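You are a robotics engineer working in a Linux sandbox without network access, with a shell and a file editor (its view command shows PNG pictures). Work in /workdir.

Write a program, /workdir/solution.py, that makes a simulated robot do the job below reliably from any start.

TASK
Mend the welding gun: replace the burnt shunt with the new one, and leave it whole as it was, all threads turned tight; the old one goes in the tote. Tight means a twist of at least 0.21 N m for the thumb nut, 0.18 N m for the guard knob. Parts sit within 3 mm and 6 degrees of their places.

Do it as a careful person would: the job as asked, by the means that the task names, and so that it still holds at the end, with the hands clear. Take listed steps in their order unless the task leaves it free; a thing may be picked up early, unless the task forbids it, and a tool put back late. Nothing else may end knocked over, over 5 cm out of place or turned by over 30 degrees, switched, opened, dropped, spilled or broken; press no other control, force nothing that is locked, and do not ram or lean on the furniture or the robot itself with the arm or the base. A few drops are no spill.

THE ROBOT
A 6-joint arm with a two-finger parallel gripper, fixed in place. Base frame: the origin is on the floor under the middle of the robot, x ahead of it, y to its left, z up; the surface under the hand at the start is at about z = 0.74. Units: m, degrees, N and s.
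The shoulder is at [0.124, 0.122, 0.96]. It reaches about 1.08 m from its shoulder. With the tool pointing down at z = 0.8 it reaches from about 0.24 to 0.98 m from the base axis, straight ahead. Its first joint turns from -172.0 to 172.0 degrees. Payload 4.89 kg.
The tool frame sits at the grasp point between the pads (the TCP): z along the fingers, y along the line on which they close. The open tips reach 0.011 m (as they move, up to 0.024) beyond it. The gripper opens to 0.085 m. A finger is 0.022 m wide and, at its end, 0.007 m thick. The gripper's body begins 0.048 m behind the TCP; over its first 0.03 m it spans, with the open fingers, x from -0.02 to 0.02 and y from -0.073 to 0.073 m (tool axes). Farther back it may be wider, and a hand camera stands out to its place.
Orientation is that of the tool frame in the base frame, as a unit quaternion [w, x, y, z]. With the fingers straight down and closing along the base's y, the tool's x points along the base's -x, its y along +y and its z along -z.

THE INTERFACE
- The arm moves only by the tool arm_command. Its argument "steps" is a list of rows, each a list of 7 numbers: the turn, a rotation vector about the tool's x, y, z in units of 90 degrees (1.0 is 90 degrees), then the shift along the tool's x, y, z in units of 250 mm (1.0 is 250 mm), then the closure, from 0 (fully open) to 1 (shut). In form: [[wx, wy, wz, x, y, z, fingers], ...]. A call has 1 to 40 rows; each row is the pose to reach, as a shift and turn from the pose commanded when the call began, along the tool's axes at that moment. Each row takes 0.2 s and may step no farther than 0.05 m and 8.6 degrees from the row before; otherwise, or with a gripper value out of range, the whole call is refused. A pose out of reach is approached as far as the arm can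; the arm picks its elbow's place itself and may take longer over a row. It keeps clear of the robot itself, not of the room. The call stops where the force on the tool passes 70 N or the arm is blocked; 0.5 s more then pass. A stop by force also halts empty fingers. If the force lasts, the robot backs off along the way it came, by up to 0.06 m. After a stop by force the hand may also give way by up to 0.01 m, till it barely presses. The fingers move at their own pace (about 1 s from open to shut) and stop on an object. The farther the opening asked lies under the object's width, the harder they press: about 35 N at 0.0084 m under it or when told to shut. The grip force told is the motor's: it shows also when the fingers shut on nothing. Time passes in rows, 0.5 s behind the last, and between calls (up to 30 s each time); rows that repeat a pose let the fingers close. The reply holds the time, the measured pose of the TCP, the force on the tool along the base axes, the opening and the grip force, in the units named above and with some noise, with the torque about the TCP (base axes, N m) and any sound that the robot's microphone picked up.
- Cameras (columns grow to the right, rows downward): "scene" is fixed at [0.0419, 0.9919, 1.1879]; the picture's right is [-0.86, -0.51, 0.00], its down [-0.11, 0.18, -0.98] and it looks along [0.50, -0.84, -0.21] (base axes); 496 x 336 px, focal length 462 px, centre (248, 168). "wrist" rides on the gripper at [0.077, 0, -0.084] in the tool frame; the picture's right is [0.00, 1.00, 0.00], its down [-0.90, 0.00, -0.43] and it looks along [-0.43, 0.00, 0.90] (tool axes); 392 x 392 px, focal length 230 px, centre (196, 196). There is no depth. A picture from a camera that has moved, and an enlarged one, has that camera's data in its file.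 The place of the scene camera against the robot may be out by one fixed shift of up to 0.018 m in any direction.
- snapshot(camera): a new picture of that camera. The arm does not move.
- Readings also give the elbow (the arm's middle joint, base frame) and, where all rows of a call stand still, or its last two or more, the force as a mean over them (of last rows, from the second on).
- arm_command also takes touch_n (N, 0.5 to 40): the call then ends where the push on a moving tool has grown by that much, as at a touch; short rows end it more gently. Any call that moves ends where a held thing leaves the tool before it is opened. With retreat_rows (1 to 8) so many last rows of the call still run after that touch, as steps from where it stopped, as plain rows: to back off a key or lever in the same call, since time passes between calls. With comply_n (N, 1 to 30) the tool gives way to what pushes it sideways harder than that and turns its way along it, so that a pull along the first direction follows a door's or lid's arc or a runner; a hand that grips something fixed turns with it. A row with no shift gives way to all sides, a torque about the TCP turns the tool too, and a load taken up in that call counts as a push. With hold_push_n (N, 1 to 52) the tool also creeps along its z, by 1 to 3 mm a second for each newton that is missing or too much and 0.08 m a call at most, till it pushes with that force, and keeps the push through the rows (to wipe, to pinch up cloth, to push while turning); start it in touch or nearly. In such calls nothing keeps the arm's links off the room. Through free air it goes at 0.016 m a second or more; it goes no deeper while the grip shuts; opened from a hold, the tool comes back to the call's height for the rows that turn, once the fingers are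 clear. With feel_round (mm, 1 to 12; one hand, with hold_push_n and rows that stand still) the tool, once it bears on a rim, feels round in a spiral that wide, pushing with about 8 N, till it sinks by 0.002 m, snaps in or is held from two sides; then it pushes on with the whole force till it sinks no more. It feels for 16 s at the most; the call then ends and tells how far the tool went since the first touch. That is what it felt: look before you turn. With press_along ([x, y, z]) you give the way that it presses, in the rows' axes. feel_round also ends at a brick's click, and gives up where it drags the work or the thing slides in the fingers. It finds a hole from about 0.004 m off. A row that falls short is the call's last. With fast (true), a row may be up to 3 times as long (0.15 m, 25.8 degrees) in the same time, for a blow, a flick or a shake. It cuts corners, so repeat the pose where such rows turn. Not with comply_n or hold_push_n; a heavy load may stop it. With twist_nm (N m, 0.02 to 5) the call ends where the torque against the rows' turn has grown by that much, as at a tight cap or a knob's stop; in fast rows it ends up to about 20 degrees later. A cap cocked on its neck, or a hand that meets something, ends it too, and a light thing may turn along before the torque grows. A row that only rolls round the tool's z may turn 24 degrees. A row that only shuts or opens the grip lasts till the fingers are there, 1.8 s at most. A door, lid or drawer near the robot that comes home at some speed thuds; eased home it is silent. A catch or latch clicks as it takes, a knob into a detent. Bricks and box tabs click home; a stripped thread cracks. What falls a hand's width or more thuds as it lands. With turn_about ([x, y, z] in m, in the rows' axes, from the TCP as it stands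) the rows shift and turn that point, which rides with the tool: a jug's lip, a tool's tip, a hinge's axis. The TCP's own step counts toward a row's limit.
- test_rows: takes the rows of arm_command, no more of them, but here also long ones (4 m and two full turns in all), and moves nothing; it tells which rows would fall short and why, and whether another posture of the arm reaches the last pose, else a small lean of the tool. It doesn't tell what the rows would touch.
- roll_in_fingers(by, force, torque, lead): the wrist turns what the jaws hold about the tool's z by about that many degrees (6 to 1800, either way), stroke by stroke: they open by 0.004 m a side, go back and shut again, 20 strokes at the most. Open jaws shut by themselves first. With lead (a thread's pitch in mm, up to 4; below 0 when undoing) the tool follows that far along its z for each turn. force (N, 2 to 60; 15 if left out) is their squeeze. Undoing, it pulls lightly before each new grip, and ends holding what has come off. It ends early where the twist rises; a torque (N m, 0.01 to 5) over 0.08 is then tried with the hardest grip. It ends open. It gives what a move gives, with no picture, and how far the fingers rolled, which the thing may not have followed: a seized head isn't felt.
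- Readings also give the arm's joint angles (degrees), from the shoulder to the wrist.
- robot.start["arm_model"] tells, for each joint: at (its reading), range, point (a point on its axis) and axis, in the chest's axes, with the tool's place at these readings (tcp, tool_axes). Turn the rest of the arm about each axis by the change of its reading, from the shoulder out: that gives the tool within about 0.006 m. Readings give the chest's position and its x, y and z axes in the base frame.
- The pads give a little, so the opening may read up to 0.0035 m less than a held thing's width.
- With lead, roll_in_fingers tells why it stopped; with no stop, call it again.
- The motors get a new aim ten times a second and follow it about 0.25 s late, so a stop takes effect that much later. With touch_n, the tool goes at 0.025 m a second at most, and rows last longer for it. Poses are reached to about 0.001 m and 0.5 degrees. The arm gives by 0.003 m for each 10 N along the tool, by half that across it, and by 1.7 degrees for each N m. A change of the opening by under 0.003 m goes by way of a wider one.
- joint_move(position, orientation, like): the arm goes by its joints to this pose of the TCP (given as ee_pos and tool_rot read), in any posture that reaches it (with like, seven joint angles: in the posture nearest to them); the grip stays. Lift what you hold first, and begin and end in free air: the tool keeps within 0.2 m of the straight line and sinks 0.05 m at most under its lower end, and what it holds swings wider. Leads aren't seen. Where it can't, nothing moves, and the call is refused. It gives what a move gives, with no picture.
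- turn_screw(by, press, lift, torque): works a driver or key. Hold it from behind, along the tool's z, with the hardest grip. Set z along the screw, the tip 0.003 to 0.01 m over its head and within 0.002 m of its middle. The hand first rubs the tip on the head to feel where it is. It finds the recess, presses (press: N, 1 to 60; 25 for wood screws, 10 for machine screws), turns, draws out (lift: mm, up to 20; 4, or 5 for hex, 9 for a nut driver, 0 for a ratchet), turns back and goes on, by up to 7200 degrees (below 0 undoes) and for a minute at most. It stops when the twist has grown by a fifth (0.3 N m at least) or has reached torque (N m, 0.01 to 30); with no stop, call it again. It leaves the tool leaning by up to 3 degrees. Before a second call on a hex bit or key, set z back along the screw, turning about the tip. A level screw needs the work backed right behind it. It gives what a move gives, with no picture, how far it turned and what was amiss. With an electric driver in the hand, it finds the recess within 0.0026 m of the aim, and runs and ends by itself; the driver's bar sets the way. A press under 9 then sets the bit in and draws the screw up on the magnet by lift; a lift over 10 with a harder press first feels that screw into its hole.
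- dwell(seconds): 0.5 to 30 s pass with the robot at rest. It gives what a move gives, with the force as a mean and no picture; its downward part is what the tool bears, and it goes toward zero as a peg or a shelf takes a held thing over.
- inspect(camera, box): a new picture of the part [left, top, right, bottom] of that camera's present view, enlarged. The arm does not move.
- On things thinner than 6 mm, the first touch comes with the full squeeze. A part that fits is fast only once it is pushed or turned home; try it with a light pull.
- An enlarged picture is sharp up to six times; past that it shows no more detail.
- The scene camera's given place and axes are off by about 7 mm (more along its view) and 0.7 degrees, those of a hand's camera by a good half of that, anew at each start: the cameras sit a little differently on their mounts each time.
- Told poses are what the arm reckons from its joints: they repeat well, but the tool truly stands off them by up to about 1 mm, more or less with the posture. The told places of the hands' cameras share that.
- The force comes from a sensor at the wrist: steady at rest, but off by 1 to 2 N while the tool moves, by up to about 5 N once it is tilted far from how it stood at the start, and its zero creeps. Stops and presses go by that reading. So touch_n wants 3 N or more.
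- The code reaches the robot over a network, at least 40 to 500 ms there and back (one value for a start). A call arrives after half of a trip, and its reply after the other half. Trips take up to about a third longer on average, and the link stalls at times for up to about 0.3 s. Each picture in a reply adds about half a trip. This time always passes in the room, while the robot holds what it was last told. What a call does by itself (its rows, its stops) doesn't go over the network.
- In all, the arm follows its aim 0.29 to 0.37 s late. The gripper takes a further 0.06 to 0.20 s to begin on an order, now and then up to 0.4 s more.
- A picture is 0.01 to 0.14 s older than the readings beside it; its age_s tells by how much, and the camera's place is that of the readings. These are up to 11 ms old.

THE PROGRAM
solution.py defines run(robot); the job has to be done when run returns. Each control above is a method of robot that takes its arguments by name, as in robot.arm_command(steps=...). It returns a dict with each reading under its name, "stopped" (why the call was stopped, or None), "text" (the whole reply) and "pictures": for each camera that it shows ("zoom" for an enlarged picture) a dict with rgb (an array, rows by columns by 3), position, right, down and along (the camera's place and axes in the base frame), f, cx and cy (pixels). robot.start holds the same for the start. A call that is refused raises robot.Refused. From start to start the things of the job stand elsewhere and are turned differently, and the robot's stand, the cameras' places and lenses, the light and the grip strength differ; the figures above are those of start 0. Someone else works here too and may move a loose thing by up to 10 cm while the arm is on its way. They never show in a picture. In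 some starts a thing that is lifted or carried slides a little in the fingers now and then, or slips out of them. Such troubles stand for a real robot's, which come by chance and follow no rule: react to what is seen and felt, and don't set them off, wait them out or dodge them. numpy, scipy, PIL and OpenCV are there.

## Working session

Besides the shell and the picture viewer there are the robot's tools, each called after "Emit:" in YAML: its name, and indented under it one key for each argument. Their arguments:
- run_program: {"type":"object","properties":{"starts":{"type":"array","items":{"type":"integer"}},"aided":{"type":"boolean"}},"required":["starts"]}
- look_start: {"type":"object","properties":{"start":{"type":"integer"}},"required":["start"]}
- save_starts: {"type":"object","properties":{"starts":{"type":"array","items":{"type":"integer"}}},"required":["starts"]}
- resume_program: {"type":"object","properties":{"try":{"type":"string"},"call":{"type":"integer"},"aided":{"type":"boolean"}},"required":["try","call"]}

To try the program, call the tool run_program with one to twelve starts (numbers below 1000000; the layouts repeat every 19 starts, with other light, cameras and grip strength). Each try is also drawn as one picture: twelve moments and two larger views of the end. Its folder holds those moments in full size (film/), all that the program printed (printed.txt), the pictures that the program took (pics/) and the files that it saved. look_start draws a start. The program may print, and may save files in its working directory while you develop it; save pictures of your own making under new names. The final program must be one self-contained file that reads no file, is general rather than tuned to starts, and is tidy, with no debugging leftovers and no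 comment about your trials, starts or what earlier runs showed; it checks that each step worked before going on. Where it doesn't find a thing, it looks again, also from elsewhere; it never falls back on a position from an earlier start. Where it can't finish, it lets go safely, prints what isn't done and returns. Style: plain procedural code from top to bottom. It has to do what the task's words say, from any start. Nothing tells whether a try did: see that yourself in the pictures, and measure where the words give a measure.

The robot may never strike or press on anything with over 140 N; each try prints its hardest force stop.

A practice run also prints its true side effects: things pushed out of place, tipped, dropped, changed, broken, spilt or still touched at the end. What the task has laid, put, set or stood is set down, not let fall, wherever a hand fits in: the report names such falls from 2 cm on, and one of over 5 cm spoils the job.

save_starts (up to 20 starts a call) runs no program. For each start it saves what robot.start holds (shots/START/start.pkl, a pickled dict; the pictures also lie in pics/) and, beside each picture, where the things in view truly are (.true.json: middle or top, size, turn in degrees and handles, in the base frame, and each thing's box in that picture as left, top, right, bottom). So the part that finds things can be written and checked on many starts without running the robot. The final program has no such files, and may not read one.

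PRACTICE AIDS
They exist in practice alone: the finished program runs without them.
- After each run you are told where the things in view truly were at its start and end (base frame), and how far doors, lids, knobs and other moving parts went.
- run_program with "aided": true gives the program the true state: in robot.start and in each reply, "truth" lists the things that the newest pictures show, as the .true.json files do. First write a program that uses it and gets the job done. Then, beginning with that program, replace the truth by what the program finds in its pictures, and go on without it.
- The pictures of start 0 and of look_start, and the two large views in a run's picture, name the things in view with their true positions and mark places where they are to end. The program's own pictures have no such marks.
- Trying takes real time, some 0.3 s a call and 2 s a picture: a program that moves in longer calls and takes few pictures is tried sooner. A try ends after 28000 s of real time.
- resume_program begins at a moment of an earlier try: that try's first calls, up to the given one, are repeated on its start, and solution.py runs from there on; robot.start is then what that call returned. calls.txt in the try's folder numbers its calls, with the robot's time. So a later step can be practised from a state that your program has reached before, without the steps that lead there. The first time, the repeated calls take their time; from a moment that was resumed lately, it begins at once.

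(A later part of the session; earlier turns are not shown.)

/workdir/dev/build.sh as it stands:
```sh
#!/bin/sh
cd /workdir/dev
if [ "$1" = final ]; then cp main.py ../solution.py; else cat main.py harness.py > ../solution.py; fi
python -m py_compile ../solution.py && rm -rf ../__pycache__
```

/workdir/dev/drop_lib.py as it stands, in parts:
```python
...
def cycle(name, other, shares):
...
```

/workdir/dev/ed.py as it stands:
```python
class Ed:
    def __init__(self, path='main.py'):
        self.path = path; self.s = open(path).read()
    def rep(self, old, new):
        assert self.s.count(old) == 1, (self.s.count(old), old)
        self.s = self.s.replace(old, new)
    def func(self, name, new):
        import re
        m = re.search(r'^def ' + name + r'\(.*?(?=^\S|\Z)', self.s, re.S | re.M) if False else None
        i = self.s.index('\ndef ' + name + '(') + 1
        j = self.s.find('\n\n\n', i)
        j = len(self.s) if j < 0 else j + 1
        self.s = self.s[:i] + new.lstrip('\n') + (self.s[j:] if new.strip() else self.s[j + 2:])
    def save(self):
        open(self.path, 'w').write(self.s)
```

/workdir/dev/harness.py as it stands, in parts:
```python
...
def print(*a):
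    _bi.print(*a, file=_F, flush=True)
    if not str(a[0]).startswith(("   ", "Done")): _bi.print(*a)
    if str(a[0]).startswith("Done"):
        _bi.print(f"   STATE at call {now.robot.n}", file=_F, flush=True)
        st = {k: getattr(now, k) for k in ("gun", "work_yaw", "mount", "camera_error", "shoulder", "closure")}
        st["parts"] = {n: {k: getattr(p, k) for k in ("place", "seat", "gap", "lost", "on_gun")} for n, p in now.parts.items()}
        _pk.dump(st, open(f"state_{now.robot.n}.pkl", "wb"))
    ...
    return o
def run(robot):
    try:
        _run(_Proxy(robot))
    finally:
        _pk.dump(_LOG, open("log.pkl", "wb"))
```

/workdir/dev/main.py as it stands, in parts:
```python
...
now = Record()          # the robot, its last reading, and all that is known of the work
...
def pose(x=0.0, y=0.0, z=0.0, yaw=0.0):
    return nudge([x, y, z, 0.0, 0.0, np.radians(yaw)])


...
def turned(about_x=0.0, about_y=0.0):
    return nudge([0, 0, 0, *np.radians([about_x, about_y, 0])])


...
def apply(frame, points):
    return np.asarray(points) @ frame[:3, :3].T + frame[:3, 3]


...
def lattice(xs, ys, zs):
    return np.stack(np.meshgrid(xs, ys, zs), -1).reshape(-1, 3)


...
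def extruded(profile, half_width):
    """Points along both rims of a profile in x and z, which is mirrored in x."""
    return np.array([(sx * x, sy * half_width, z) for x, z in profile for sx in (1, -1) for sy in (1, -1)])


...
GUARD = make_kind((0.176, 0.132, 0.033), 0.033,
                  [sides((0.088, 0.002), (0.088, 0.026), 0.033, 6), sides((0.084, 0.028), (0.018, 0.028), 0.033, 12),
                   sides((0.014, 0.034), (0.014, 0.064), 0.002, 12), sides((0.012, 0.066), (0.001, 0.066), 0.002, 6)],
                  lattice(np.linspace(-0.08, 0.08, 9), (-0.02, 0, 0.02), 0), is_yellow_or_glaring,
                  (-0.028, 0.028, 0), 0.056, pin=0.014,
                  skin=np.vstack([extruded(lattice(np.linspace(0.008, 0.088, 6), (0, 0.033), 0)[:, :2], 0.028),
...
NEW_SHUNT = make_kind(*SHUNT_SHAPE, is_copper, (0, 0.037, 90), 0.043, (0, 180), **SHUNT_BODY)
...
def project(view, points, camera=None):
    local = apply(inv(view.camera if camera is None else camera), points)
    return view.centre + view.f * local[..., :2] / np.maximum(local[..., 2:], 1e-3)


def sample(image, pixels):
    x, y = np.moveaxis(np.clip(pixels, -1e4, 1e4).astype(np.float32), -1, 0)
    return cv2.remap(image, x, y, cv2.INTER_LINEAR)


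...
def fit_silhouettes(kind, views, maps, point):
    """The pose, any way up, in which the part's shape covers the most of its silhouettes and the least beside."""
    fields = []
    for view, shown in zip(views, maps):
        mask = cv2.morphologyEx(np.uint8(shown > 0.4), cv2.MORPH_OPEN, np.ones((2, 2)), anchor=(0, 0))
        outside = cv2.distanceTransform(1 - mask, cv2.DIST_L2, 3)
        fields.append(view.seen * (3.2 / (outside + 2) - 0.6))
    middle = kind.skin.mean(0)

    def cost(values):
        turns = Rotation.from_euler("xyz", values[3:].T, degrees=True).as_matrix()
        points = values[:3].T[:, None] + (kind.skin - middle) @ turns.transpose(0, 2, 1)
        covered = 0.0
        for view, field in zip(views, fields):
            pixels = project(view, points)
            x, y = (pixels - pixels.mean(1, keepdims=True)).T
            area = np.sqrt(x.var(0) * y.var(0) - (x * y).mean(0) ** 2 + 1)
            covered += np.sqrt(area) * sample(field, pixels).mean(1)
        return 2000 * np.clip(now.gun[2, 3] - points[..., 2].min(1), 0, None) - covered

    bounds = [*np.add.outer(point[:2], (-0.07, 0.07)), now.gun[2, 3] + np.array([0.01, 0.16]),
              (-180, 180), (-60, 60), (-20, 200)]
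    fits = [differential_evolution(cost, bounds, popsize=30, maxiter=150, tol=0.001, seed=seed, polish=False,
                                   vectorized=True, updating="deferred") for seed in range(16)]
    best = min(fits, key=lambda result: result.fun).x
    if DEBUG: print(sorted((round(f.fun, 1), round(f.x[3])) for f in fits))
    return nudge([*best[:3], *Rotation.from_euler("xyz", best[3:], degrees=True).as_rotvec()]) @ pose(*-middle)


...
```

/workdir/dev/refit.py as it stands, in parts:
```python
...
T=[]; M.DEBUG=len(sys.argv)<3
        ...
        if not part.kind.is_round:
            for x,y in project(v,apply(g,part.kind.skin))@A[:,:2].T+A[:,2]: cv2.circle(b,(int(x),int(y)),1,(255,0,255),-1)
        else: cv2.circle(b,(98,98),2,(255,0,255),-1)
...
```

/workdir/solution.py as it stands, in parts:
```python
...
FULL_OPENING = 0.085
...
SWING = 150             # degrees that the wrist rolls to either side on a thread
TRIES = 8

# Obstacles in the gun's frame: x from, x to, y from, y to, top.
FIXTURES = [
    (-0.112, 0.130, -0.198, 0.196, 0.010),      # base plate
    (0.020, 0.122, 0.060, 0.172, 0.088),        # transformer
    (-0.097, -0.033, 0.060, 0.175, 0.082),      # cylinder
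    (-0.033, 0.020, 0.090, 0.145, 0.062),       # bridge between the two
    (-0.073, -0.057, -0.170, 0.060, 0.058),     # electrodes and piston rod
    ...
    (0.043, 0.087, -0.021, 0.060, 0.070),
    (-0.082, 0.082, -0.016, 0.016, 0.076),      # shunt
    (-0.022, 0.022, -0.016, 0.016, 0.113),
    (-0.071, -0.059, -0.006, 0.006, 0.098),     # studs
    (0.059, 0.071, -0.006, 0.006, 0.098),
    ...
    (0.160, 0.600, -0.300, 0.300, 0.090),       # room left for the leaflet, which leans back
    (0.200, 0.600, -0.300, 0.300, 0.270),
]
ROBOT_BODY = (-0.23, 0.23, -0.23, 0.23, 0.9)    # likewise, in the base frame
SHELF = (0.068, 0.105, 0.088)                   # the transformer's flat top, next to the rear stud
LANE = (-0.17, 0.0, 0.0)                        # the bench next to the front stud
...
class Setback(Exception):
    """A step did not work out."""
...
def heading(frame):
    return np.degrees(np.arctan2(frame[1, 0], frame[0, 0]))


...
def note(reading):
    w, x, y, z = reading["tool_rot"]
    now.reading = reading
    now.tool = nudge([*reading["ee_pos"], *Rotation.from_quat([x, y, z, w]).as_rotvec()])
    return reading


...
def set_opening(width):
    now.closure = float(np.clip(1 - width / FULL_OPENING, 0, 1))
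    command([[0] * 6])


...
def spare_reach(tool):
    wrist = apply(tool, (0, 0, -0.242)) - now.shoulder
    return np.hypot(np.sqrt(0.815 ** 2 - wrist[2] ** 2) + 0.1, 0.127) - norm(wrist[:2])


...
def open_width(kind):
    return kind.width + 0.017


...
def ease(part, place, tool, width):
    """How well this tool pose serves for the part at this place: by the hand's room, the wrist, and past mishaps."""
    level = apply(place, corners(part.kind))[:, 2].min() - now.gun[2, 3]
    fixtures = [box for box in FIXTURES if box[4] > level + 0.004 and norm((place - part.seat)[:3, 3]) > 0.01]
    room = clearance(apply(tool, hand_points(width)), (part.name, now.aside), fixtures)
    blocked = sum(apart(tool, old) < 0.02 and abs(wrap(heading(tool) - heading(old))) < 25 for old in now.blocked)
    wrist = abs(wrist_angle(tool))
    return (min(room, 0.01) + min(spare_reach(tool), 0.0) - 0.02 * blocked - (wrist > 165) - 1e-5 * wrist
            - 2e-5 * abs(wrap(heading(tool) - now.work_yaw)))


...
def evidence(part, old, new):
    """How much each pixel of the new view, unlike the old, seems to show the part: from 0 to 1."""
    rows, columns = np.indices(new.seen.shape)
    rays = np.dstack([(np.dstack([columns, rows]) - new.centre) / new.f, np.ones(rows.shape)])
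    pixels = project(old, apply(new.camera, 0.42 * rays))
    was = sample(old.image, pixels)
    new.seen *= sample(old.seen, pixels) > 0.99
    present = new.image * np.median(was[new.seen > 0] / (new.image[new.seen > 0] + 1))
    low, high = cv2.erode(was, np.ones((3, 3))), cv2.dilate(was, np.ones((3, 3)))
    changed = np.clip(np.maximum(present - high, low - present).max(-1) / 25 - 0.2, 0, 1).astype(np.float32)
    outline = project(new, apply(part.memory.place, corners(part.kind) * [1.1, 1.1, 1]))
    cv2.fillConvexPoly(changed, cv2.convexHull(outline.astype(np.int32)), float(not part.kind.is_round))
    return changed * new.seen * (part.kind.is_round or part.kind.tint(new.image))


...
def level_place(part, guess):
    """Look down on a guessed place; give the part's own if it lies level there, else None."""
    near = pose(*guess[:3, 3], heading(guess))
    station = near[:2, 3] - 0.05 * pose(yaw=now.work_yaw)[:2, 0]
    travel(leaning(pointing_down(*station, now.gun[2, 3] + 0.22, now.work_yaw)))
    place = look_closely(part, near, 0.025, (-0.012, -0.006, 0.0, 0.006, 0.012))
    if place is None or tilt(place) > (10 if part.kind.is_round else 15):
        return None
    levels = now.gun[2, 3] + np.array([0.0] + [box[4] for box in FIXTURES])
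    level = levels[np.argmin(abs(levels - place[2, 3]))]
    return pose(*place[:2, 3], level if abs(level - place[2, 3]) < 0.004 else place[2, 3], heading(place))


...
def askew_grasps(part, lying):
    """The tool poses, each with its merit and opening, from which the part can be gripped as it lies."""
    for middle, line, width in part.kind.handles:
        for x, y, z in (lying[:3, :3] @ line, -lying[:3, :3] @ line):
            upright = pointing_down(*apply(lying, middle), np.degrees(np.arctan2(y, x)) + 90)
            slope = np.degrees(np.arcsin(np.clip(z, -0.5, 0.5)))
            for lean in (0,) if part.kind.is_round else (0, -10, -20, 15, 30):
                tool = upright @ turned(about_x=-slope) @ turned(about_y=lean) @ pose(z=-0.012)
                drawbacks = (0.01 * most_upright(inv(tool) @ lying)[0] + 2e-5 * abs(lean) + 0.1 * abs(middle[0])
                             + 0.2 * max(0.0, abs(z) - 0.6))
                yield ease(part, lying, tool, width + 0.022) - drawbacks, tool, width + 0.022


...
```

View /tmp/m.png

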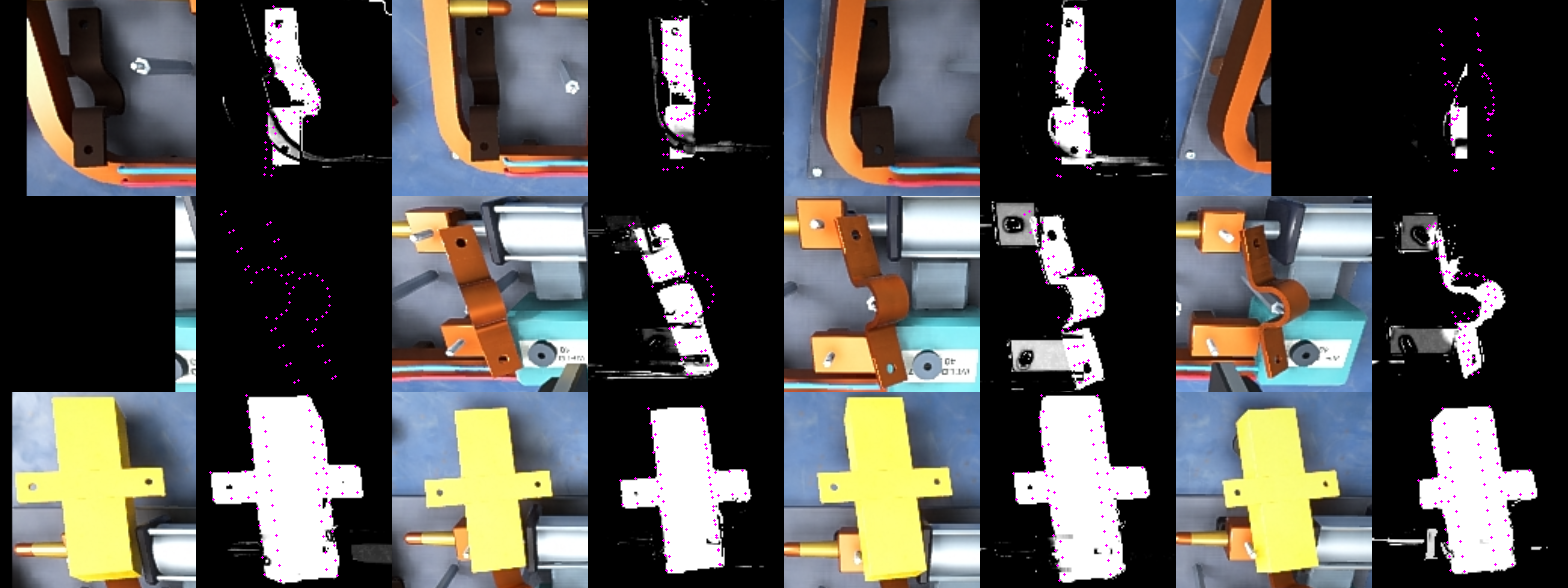

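```bash
cd /workdir/dev; cat > /tmp/e8.py <<'EOF'
import sys; sys.path.insert(0,'/workdir/dev')
from ed import Ed
e=Ed()
e.func("extruded",'''
def patches(frame, size):
    """Bits of a box's surface, as rows of a point and the normal there times half the bit's area."""
    rows = []
    for axis in range(3):
        ticks = [(np.arange(count) + 0.5) / count - 0.5 for count in np.ceil(np.divide(size, 0.015))]
        ticks[axis] = (-0.5, 0.5)
        points = apply(frame, lattice(*ticks) * size)
        rows += [[*point, *frame[:3, axis] * np.prod(size) / size[axis] / len(points)] for point in points]
    return rows
''')
i=e.s.index("                  skin=np.vstack([extruded("); j=e.s.index("                  handles=[((x, 0, 0.016)")
e.s=e.s[:i]+'''                  skin=np.vstack([patches(pose(z=0.0165), (0.176, 0.056, 0.033)),
                                  *[patches(pose(0, y, 0.032), (0.028, 0.038, 0.002)) for y in (-0.047, 0.047)]]),
'''+e.s[j:]
i=e.s.index('SHUNT_BODY = {"skin"'); j=e.s.index('              "handles": [((0, 0, 0.024)')
e.s=e.s[:i]+'''SHUNT_BODY = {"skin": np.vstack([*[patches(pose(x, 0, 0.003), (0.066, 0.032, 0.006)) for x in (-0.049, 0.049)],
                                 *[patches(pose(z=0.021) @ turned(about_y=angle) @ pose(z=0.019), (0.013, 0.032, 0.006))
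                                   for angle in np.linspace(-117, 117, 7)]]),
'''+e.s[j:]
e.rep("skin: points on its solid shape;","skin: patches of its surface;")
e.rep('''    middle = kind.skin.mean(0)
''','''    middle = np.array([0, 0, kind.size[2] / 2])
''')
i=e.s.index("        points = values[:3].T[:, None] + (kind.skin - middle)"); j=e.s.index("    bounds = [*np.add.outer")
e.s=e.s[:i]+'''        points = values[:3].T[:, None] + (kind.skin[:, :3] - middle) @ turns.transpose(0, 2, 1)
        covered = 0.0
        for view, field in zip(views, fields):
            sight = (view.camera[:3, 3] - point) / norm(view.camera[:3, 3] - point)
            covered += (abs(sight @ turns @ kind.skin[:, 3:].T) * sample(field, project(view, points))).sum(1)
        return np.clip(now.gun[2, 3] - points[..., 2].min(1), 0, None) - covered

'''+e.s[j:]
e.rep("for seed in range(16)]","for seed in range(6)]")
e.rep("(round(f.fun, 1), round(f.x[3]))","(round(float(f.fun) * 1e3, 1), round(f.x[3]))")
e.save()
EOF
python /tmp/e8.py; sed -i 's/apply(g,part.kind.skin)/apply(g,part.kind.skin[:,:3])/' refit.py drops.py; python refit.py 033; python -c "
import main; print(main.GUARD.skin.shape, main.NEW_SHUNT.skin.shape)"
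```

```text
[(-17.9, -178), (-17.9, -177), (-17.9, -177), (-17.9, -176), (-17.8, 180), (-17.8, 180)]
033 0 burnt shunt at [ 0.028 -0.145  0.033] err [-1. -1.  1.] pt [15. 20. 29.] tilt 156 154 dyaw -2 t 0.8 3.0
[(-16.0, -30), (-16.0, -30), (-16.0, -30), (-16.0, -29), (-16.0, -29), (-16.0, -29)]
033 1 new shunt at [0.001 0.056 0.103] err [ 2. -1. -5.] pt [36. 33. -7.] tilt 34 38 dyaw 14 t 0.8 2.4
[(-52.1, -8), (-52.1, -8), (-52.1, -8), (-52.1, -7), (-52.1, -7), (-52.1, -6)]
033 2 guard at [-0.129  0.023  0.056] err [ 1. -3. -6.] pt [-4. -2.  3.] tilt 23 31 dyaw 4 t 0.8 1.8
(236, 6) (190, 6)
```

View /tmp/m.png

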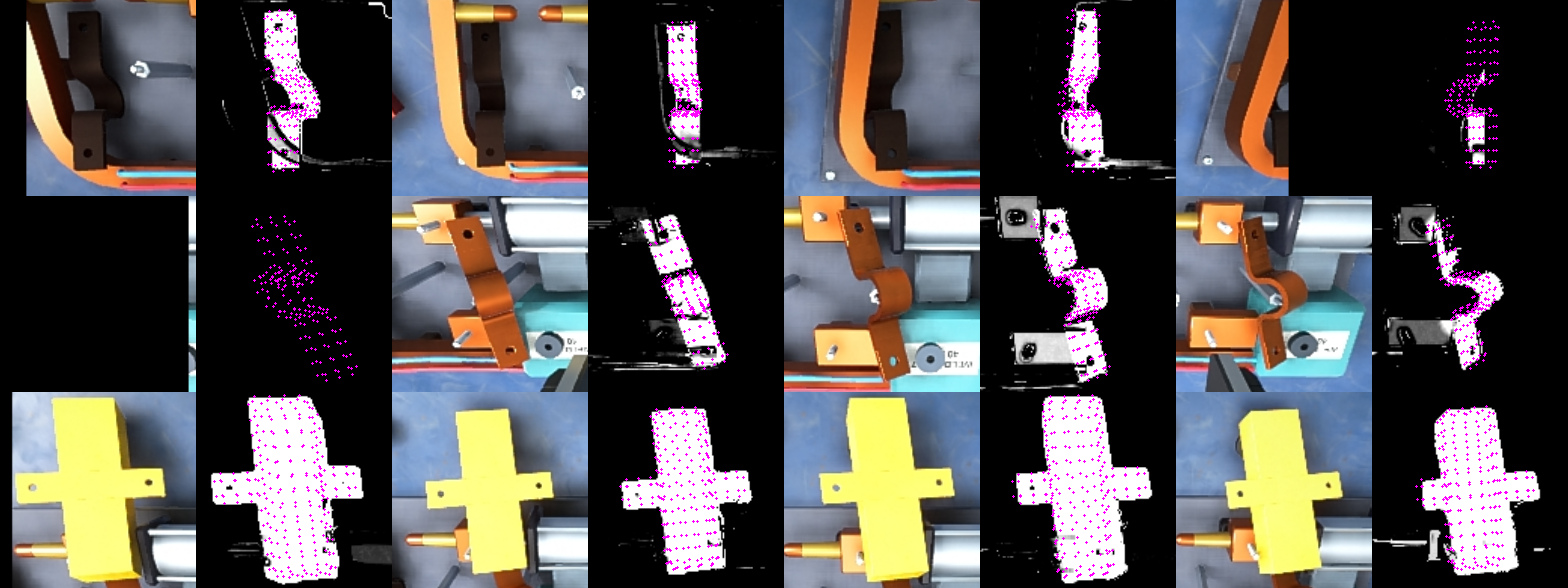

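```bash
cd /workdir/dev; sed -i 's|view.seen \* (3.2 / (outside + 2) - 0.6)|view.seen * (1.7 / (outside + 1) - 0.7)|' main.py; python refit.py 033 | grep -v "^\["
cat drop_lib.py > expA.py; cat >> expA.py <<'EOF'
TRIES = 5
def experiment():
    cycle("burnt shunt", now.parts["tote"].place, [0.7, 0.33, 0.55, 0.25, 0.1, None])
EOF
python mkexp.py 031_start1 278 expA.py
```

```text
033 0 burnt shunt at [ 0.029 -0.145  0.033] err [-1. -1.  1.] pt [15. 20. 29.] tilt 156 154 dyaw -2 t 0.9 3.0
033 1 new shunt at [0.001 0.056 0.103] err [ 2. -1. -4.] pt [36. 33. -7.] tilt 35 38 dyaw 14 t 0.7 2.8
033 2 guard at [-0.13   0.025  0.06 ] err [-0. -3. -2.] pt [-4. -2.  3.] tilt 26 31 dyaw 5 t 0.8 2.1
```

Emit:
resume_program:
  try: "031_start1"
  call: 278
  aided: true

```text
start 1: the program ran to its end; ended at 1896 s after 649 calls; force stops 0; side effects: none; picture: runs/034_start1/film.png
truly, at the start (base frame, m): new shunt middle [0.158, 0.688, 0.761], turned -37.0 degrees; shunt guard middle [0.431, 0.502, 0.844], turned -45.0 degrees; guard knob middle [0.468, 0.465, 0.872], turned -45.0 degrees; burnt shunt middle [0.431, 0.502, 0.831], turned -45.0 degrees; tote top [0.741, 0.276, 0.744], turned -13.0 degrees
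truly, at the end (base frame, m): new shunt middle [0.158, 0.688, 0.761], turned -37.0 degrees; pressure washer middle [0.311, 0.382, 0.745], turned -61.0 degrees; pressure washer middle [0.405, 0.624, 0.833], turned -61.0 degrees; shunt guard middle [0.141, 0.41, 0.756], turned -45.0 degrees; thumb nut middle [0.467, 0.198, 0.749], turned -62.0 degrees; thumb nut middle [0.396, 0.156, 0.749], turned -62.0 degrees; guard knob middle [0.381, 0.283, 0.751], turned -44.0 degrees; burnt shunt middle [0.551, 0.118, 0.761], turned -82.0 degrees; tote top [0.741, 0.276, 0.744], turned -13.0 degrees; tote middle [0.741, 0.276, 0.757], turned -13.0 degrees
DROP burnt shunt at [ 0.048 -0.303  0.151]
RESULT ok 0 t 796.9
DROP burnt shunt at [ 0.025 -0.165  0.151]
RESULT ok 1 t 967.5
DROP burnt shunt at [ 0.039 -0.246  0.151]
RESULT ok 2 t 1042.2
DROP burnt shunt at [ 0.021 -0.133  0.15 ]
Trying again: the burnt shunt does not stand level yet.
RESULT ok 3 t 1331.2
DROP burnt shunt at [ 0.008 -0.057  0.151]
Trying again: the hand met something on its way.
Trying again: the fingers met something beside the burnt shunt.
Trying again: the hand met something on its way.
Trying again: the fingers met something beside the burnt shunt.
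RESULT FAIL 4 the burnt shunt does not stand level yet
```

```bash
cd /workdir/dev; grep "LOCATE\|DROP\|FETCH\|RESULT\|Trying" ../runs/034*/log.txt | cut -c1-200
```

```text
DROP burnt shunt at [ 0.048 -0.303  0.151]
   LOCATE burnt shunt [([0.047, -0.296, 0.053], [1.0, 0.0, -1.0])] TRUE [([0.048, -0.295, 0.056], 0, 0)]
   FETCH burnt shunt merit 0.0097 tcp [0.047, -0.294, 0.08] h -180 tilt 0 w 0.054 upright [0. 0.]
RESULT ok 0 t 796.9
DROP burnt shunt at [ 0.025 -0.165  0.151]
   LOCATE burnt shunt [([0.023, -0.127, 0.066], [-0.0, -26.0, 3.0])] TRUE [([0.026, -0.127, 0.067], 3, 27)]
   FETCH burnt shunt merit 0.0034 tcp [0.017, -0.124, 0.078] h -93 tilt 30 w 0.066 upright [0. 0.]
RESULT ok 1 t 967.5
DROP burnt shunt at [ 0.039 -0.246  0.151]
   LOCATE burnt shunt [([0.033, -0.237, 0.022], [-1.0, 0.0, 3.0])] TRUE [([0.038, -0.235, 0.021], -178, 0)]
RESULT ok 2 t 1042.2
DROP burnt shunt at [ 0.021 -0.133  0.15 ]
   LOCATE burnt shunt [([0.01, -0.085, 0.026], [-91.0, -0.0, -6.0])] TRUE [([0.012, -0.084, 0.026], 174, 90)]
   FETCH burnt shunt merit -0.0071 tcp [0.048, -0.107, 0.038] h 174 tilt 1 w 0.027999999999999997 upright [  0.39 -70.  ]
Trying again: the burnt shunt does not stand level yet.
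   LOCATE burnt shunt [([-0.191, -0.32, 0.017], [-93.0, 1.0, -1.0])] TRUE [([-0.189, -0.319, 0.016], 179, 90)]
   FETCH burnt shunt merit 0.0057 tcp [-0.191, -0.313, 0.028] h 89 tilt 20 w 0.066 upright [  0.17 -30.  ]
RESULT ok 3 t 1331.2
DROP burnt shunt at [ 0.008 -0.057  0.151]
   LOCATE burnt shunt [([0.01, -0.03, 0.03], [-175.0, 26.0, -22.0])] TRUE [([0.011, -0.029, 0.031], -22, 154)]
   FETCH burnt shunt merit -0.0234 tcp [0.013, -0.033, 0.038] h -116 tilt 28 w 0.066 upright [  0.72 130.  ]
Trying again: the hand met something on its way.
   LOCATE burnt shunt [([0.01, -0.029, 0.029], [-176.0, 27.0, -22.0])] TRUE [([0.011, -0.029, 0.031], -22, 154)]
   FETCH burnt shunt merit -0.0248 tcp [0.015, -0.029, 0.038] h 73 tilt 28 w 0.066 upright [   0.67 -120.  ]
Trying again: the fingers met something beside the burnt shunt.
   LOCATE burnt shunt [([0.01, -0.03, 0.029], [-176.0, 26.0, -21.0])] TRUE [([0.011, -0.029, 0.031], -22, 154)]
   FETCH burnt shunt merit -0.0254 tcp [0.01, -0.03, 0.029] h 159 tilt 30 w 0.054 upright [   0.89 -160.  ]
Trying again: the hand met something on its way.
   LOCATE burnt shunt [([0.01, -0.029, 0.03], [-173.0, 26.0, -22.0])] TRUE [([0.011, -0.029, 0.031], -22, 154)]
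   FETCH burnt shunt merit -0.0284 tcp [-0.014, -0.023, 0.075] h 156 tilt 16 w 0.054 upright [   0.89 -160.  ]
Trying again: the fingers met something beside the burnt shunt.
   LOCATE burnt shunt [([0.009, -0.029, 0.029], [-179.0, 25.0, -23.0])] TRUE [([0.011, -0.029, 0.031], -22, 154)]
   FETCH burnt shunt merit -0.0239 tcp [-0.038, -0.009, 0.086] h 156 tilt 1 w 0.054 upright [   1.12 -160.  ]
RESULT FAIL 4 the burnt shunt does not stand level yet
```

```bash
cd /workdir; stat -c '%y %n' runs/03[0-4]*/solution.py runs/03[0-4]*/film.png runs/031*/state_*8[67].pkl| sort | cut -c12-19,36-; tail -22 runs/034*/log.txt | cut -c1-190; ls -la --time-style=full-iso dev/mkexp.py | cut -c30-
```

```text
00:00:00 runs/030_start0/film.png
00:00:00 runs/030_start15/film.png
00:00:00 runs/030_start5/film.png
00:00:00 runs/030_start7/film.png
00:00:00 runs/031_start1/film.png
00:00:00 runs/031_start7/film.png
00:00:00 runs/031_start8/film.png
00:00:00 runs/031_start9/film.png
00:00:00 runs/032_start1/film.png
00:00:00 runs/033_start1/film.png
00:00:00 runs/034_start1/film.png
18:05:11 runs/030_start5/solution.py
18:05:12 runs/030_start7/solution.py
18:05:12 runs/030_start15/solution.py
18:05:13 runs/030_start0/solution.py
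19:11:32 runs/031_start8/solution.py
19:11:32 runs/031_start7/solution.py
19:11:33 runs/031_start9/solution.py
19:11:33 runs/031_start1/solution.py
19:17:11 runs/031_start1/state_86.pkl
19:17:22 runs/031_start7/state_86.pkl
19:17:31 runs/031_start9/state_86.pkl
19:18:14 runs/031_start8/state_87.pkl
19:59:33 runs/032_start1/solution.py
20:48:38 runs/033_start1/solution.py
20:58:25 runs/034_start1/solution.py
   #629 t1830 arm_40 {'touch_n': 8} p[0.4102, 0.4674, 0.8999] h-158.7 tl0.7 j7 18.3 F[0.96, 0.81, 0.98] Tz0.01 o0.054 
   #630 t1832 arm_5 {'touch_n': 8} p[0.4103, 0.468, 0.8853] h-158.2 tl1.1 j7 17.7 F[0.68, 0.9, 1.11] Tz0.01 o0.054 
   #631 t1839 arm_33 {'touch_n': 4} p[0.411, 0.4685, 0.8249] h-158.7 tl0.9 j7 18.3 F[0.66, 0.82, 1.12] Tz0.02 o0.054 
   #632 t1840 arm_1  p[0.4118, 0.466, 0.8253] h-158.0 tl0.7 j7 17.5 F[1.4, -3.83, 1.68] Tz0.36 o0.0318 
   #633 t1849 arm_40 {'touch_n': 15} p[0.4111, 0.468, 0.9767] h-158.6 tl0.7 j7 18.2 F[0.52, 0.67, -2.91] Tz-0.02 o0.0318 
   #634 t1856 arm_31 {'touch_n': 15} p[0.4111, 0.4655, 1.0926] h-158.1 tl1.1 j7 17.6 F[0.53, 0.91, -3.14] Tz-0.01 o0.0318 
   #635 t1859 arm_12  p[0.4888, 0.078, 1.0928] h-125.3 tl31.5 j7 -61.6 F[0.64, -0.55, -2.53] Tz0.05 o0.0318 
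   #636 t1868 arm_40 {'touch_n': 8} p[0.488, 0.0786, 0.9054] h-125.4 tl31.6 j7 -61.6 F[0.51, -0.35, -2.45] Tz0.1 o0.0318 
   #637 t1870 arm_9 {'touch_n': 8} p[0.4874, 0.0782, 0.8748] h-125.2 tl32.3 j7 -61.7 F[0.42, -0.12, -2.47] Tz0.05 o0.0318 
   #638 t1879 arm_40 {'touch_n': 4} p[0.4878, 0.0771, 0.7992] h-125.2 tl32.3 j7 -61.9 F[0.21, -0.23, -2.5] Tz0.07 o0.0318 
   #639 t1881 arm_40 {'touch_n': 4} p[0.4869, 0.0775, 0.7917] h-125.2 tl32.5 j7 -61.9 F[0.9, -0.3, -1.6] Tz0.06 o0.0318 stopped in row 6: TOUCH
   #640 t1882 arm_4  p[0.4869, 0.0775, 0.7917] h-125.1 tl32.4 j7 -61.9 F[0.27, -0.15, -1.03] Tz0.06 o0.0318 
   #641 t1884 arm_1  p[0.4878, 0.0777, 0.7917] h-125.1 tl32.4 j7 -61.7 F[0.27, -0.26, 0.82] Tz0.06 o0.0599 
   #642 t1886 arm_7 {'touch_n': 8} p[0.4873, 0.0776, 0.7888] h-125.4 tl0.3 j7 -62.4 F[0.53, 0.78, 0.64] Tz0.01 o0.0599 
   #643 t1888 arm_10 {'touch_n': 8} p[0.4549, 0.1003, 0.7889] h-125.0 tl0.2 j7 -60.2 F[0.88, 0.48, 0.8] Tz0.0 o0.0599 
   #644 t1890 arm_7  p[0.4549, 0.1015, 0.9493] h-125.0 tl0.2 j7 -60.0 F[0.26, 0.84, 1.22] Tz-0.01 o0.0599 
   #645 t1892 arm_5  p[0.5366, 0.127, 0.9494] h-135.0 tl0.5 j7 -45.7 F[0.99, 0.83, 0.97] Tz0.01 o0.0599 
   #646 t1893 arm_3  p[0.5366, 0.1269, 0.9495] h-135.0 tl0.0 j7 -46.0 F[0.45, 0.64, 0.67] Tz0.0 o0.0599 
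   @152 burnt shunt NONE r0.252 free=False score0.57 sup0.44 vis1.00 merit1.01 next0.89 at[0.5671, 0.1232, 0.7396] h6.0 tl0.0 err([16.1, 5.2, 32.6], -2.0, 154)
   #648 t1896 arm_5  p[0.5363, 0.1269, 1.0599] h-135.0 tl0.0 j7 -46.0 F[0.39, 0.89, 1.26] Tz-0.01 o0.0599 
   @153 burnt shunt NONE r0.384 free=False score0.63 sup0.52 vis1.00 merit1.14 next1.10 at[0.5666, 0.1226, 0.7396] h6.7 tl0.0 err([15.6, 4.6, 32.6], -1.3, 154)
RESULT FAIL 4 the burnt shunt does not stand level yet
 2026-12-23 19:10:22.931118338 +0000 dev/mkexp.py
```

```bash
cd /workdir/dev; cat > /tmp/e9.py <<'EOF'
import sys; sys.path.insert(0,'/workdir/dev')
from ed import Ed
e=Ed()
e.rep("TRIES = 8\n","TRIES = 12\n")
e.rep('''    (-0.082, 0.082, -0.016, 0.016, 0.076),      # shunt
    (-0.022, 0.022, -0.016, 0.016, 0.113),
''','')
e.rep('''    (0.200, 0.600, -0.300, 0.300, 0.270),
]
''','''    (0.200, 0.600, -0.300, 0.300, 0.270),
]
SEATED_SHUNT = [(-0.082, 0.082, -0.016, 0.016, 0.076), (-0.022, 0.022, -0.016, 0.016, 0.113)]
''')
e.rep('''    fixtures = [box for box in FIXTURES if box[4] > level + 0.004 and norm((place - part.seat)[:3, 3]) > 0.01]
''','''    fixtures = FIXTURES if part.name.endswith("shunt") else FIXTURES + SEATED_SHUNT
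    fixtures = [box for box in fixtures if box[4] > level + 0.004 and norm((place - part.seat)[:3, 3]) > 0.01]
''')
e.rep("return (min(room, 0.01) + min(spare_reach(tool), 0.0) - 0.02 * blocked","return (min(room, 3 * room, 0.01) + min(spare_reach(tool), 0.0) - 0.03 * blocked")
e.rep("[box[4] for box in FIXTURES])","[box[4] for box in FIXTURES + SEATED_SHUNT])")
e.rep("yield ease(part, lying, tool, width + 0.022) - drawbacks, tool, width + 0.022","yield ease(part, lying, tool, width + 0.018) - drawbacks, tool, width + 0.018")
e.rep('''    changed = np.clip(np.maximum(present - high, low - present).max(-1) / 25 - 0.2, 0, 1).astype(np.float32)
''','''    surely, or_shadow = (np.maximum(present - high, shade * low - present).max(-1) for shade in (0.75, 1.0))
    changed = np.float32(0.75 * np.clip(surely / 20 - 0.25, 0, 1) + 0.25 * np.clip(or_shadow / 25 - 0.2, 0, 1))
''')
e.save()
h=Ed('harness.py')
h.rep('''def run(robot):
    try:''','''import os as _os, random as _random
_RNG = _random.Random(_os.urandom(4))
_STRESS = {}
_INJ = Record(left=None, count=0)
_take_hold, _command = take_hold, command
def take_hold(part, hold):
    _take_hold(part, hold)
    p, longest = _STRESS.get(part.name.split()[-1], (0, 0))
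    _INJ.left = _RNG.uniform(0.03, longest) if _INJ.count < 4 and not part.lost and _RNG.random() < p else None
def command(rows, **options):
    if now.held is not None and _INJ.left is not None and "hold_push_n" not in options:
        steps = norm(np.diff(np.vstack([[0, 0, 0], np.array(rows)[:, 3:]]), axis=0), axis=1).cumsum()
        if steps[-1] > _INJ.left:
            k = int(np.argmax(steps > _INJ.left)); part = now.held
            wide = float(1 - open_width(part.kind) / FULL_OPENING)
            out = [[*(np.divide(row[:3], 90)), *(np.divide(row[3:], 0.25)), now.closure if i < k else wide] for i, row in enumerate((rows + rows[-1:] * 2)[:min(40, k + 2)])]
            note(now.robot.arm_command(steps=np.array(out).tolist(), **options))
            print("DROP", part.name, "at", np.round(apply(inv(now.gun) @ now.tool @ now.hold, (0, 0, 0)), 3))
            now.held, _INJ.left = None, None; _INJ.count += 1
            part.place, part.lost = pose(*now.tool[:2, 3], now.gun[2, 3], heading(now.tool @ now.hold)), True
            set_opening(open_width(part.kind))
            _command([[0, 0, 0, 0, 0, -0.003]] * 3)
            raise Setback(f"the {part.name} was let go on purpose")
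        _INJ.left -= steps[-1]
    return _command(rows, **options)
def run(robot):
    try:''')
h.save()
EOF
python /tmp/e9.py; python refit.py 033 034:0,1,2,3,4,5 | cut -c1-170
./build.sh; cat >> ../solution.py <<'EOF'
_STRESS.update(washer=(0.55, 0.3), guard=(0.4, 0.5), shunt=(0.3, 0.55), nut=(0.08, 0.4), knob=(0.08, 0.4))
EOF
```

```text
033 0 burnt shunt at [ 0.029 -0.145  0.033] err [-1. -1.  2.] pt [12. 17. 24.] tilt 156 154 dyaw -2 t 0.8 2.5
033 1 new shunt at [0.001 0.056 0.103] err [ 2. -1. -4.] pt [-6. -0.  3.] tilt 34 38 dyaw 13 t 0.7 2.2
033 2 guard at [-0.13   0.024  0.059] err [-1. -3. -3.] pt [-4. -2.  3.] tilt 27 31 dyaw 5 t 0.7 1.6
034:0,1,2,3,4,5 0 burnt shunt at [ 0.046 -0.296  0.055] err [-0. -2. -1.] pt [-8. -7.  4.] tilt 2 0 dyaw -1 t 0.6 1.8
034:0,1,2,3,4,5 1 burnt shunt at [ 0.023 -0.128  0.066] err [-1. -2. -2.] pt [-11. -12. -12.] tilt 27 27 dyaw 1 t 0.7 2.0
034:0,1,2,3,4,5 2 burnt shunt at [ 0.033 -0.239  0.023] err [-1. -7.  2.] pt [-12. -14.   9.] tilt 5 0 dyaw 1 t 0.7 2.3
034:0,1,2,3,4,5 3 burnt shunt at [ 0.01  -0.085  0.025] err [-1. -2. -1.] pt [-21. -35.   9.] tilt 91 90 dyaw 0 t 0.7 2.2
034:0,1,2,3,4,5 4 burnt shunt at [-0.191 -0.32   0.017] err [-1. -3.  1.] pt [-3. 10. -1.] tilt 93 90 dyaw 0 t 0.7 3.6
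034:0,1,2,3,4,5 5 burnt shunt at [ 0.009 -0.029  0.03 ] err [-1. -1. -2.] pt [24. 16. -6.] tilt 154 154 dyaw 0 t 0.7 2.5
```

```bash
cd /workdir; ls; wc -l dev/main.py solution.py; tail -5 solution.py; ls runs | tail -20; nproc
```

```text
dev
pics
runs
shots
solution.py
start0
  1282 dev/main.py
  1394 solution.py
  2676 total
    try:
        _run(_Proxy(robot))
    finally:
        _pk.dump(_LOG, open("log.pkl", "wb"))
_STRESS.update(washer=(0.55, 0.3), guard=(0.4, 0.5), shunt=(0.3, 0.55), nut=(0.08, 0.4), knob=(0.08, 0.4))
024_start0
025_start0
026_start0
027_start0
028_start0
029_start15
029_start18
029_start4
029_start7
030_start0
030_start15
030_start5
030_start7
031_start1
031_start7
031_start8
031_start9
032_start1
033_start1
034_start1
2
```

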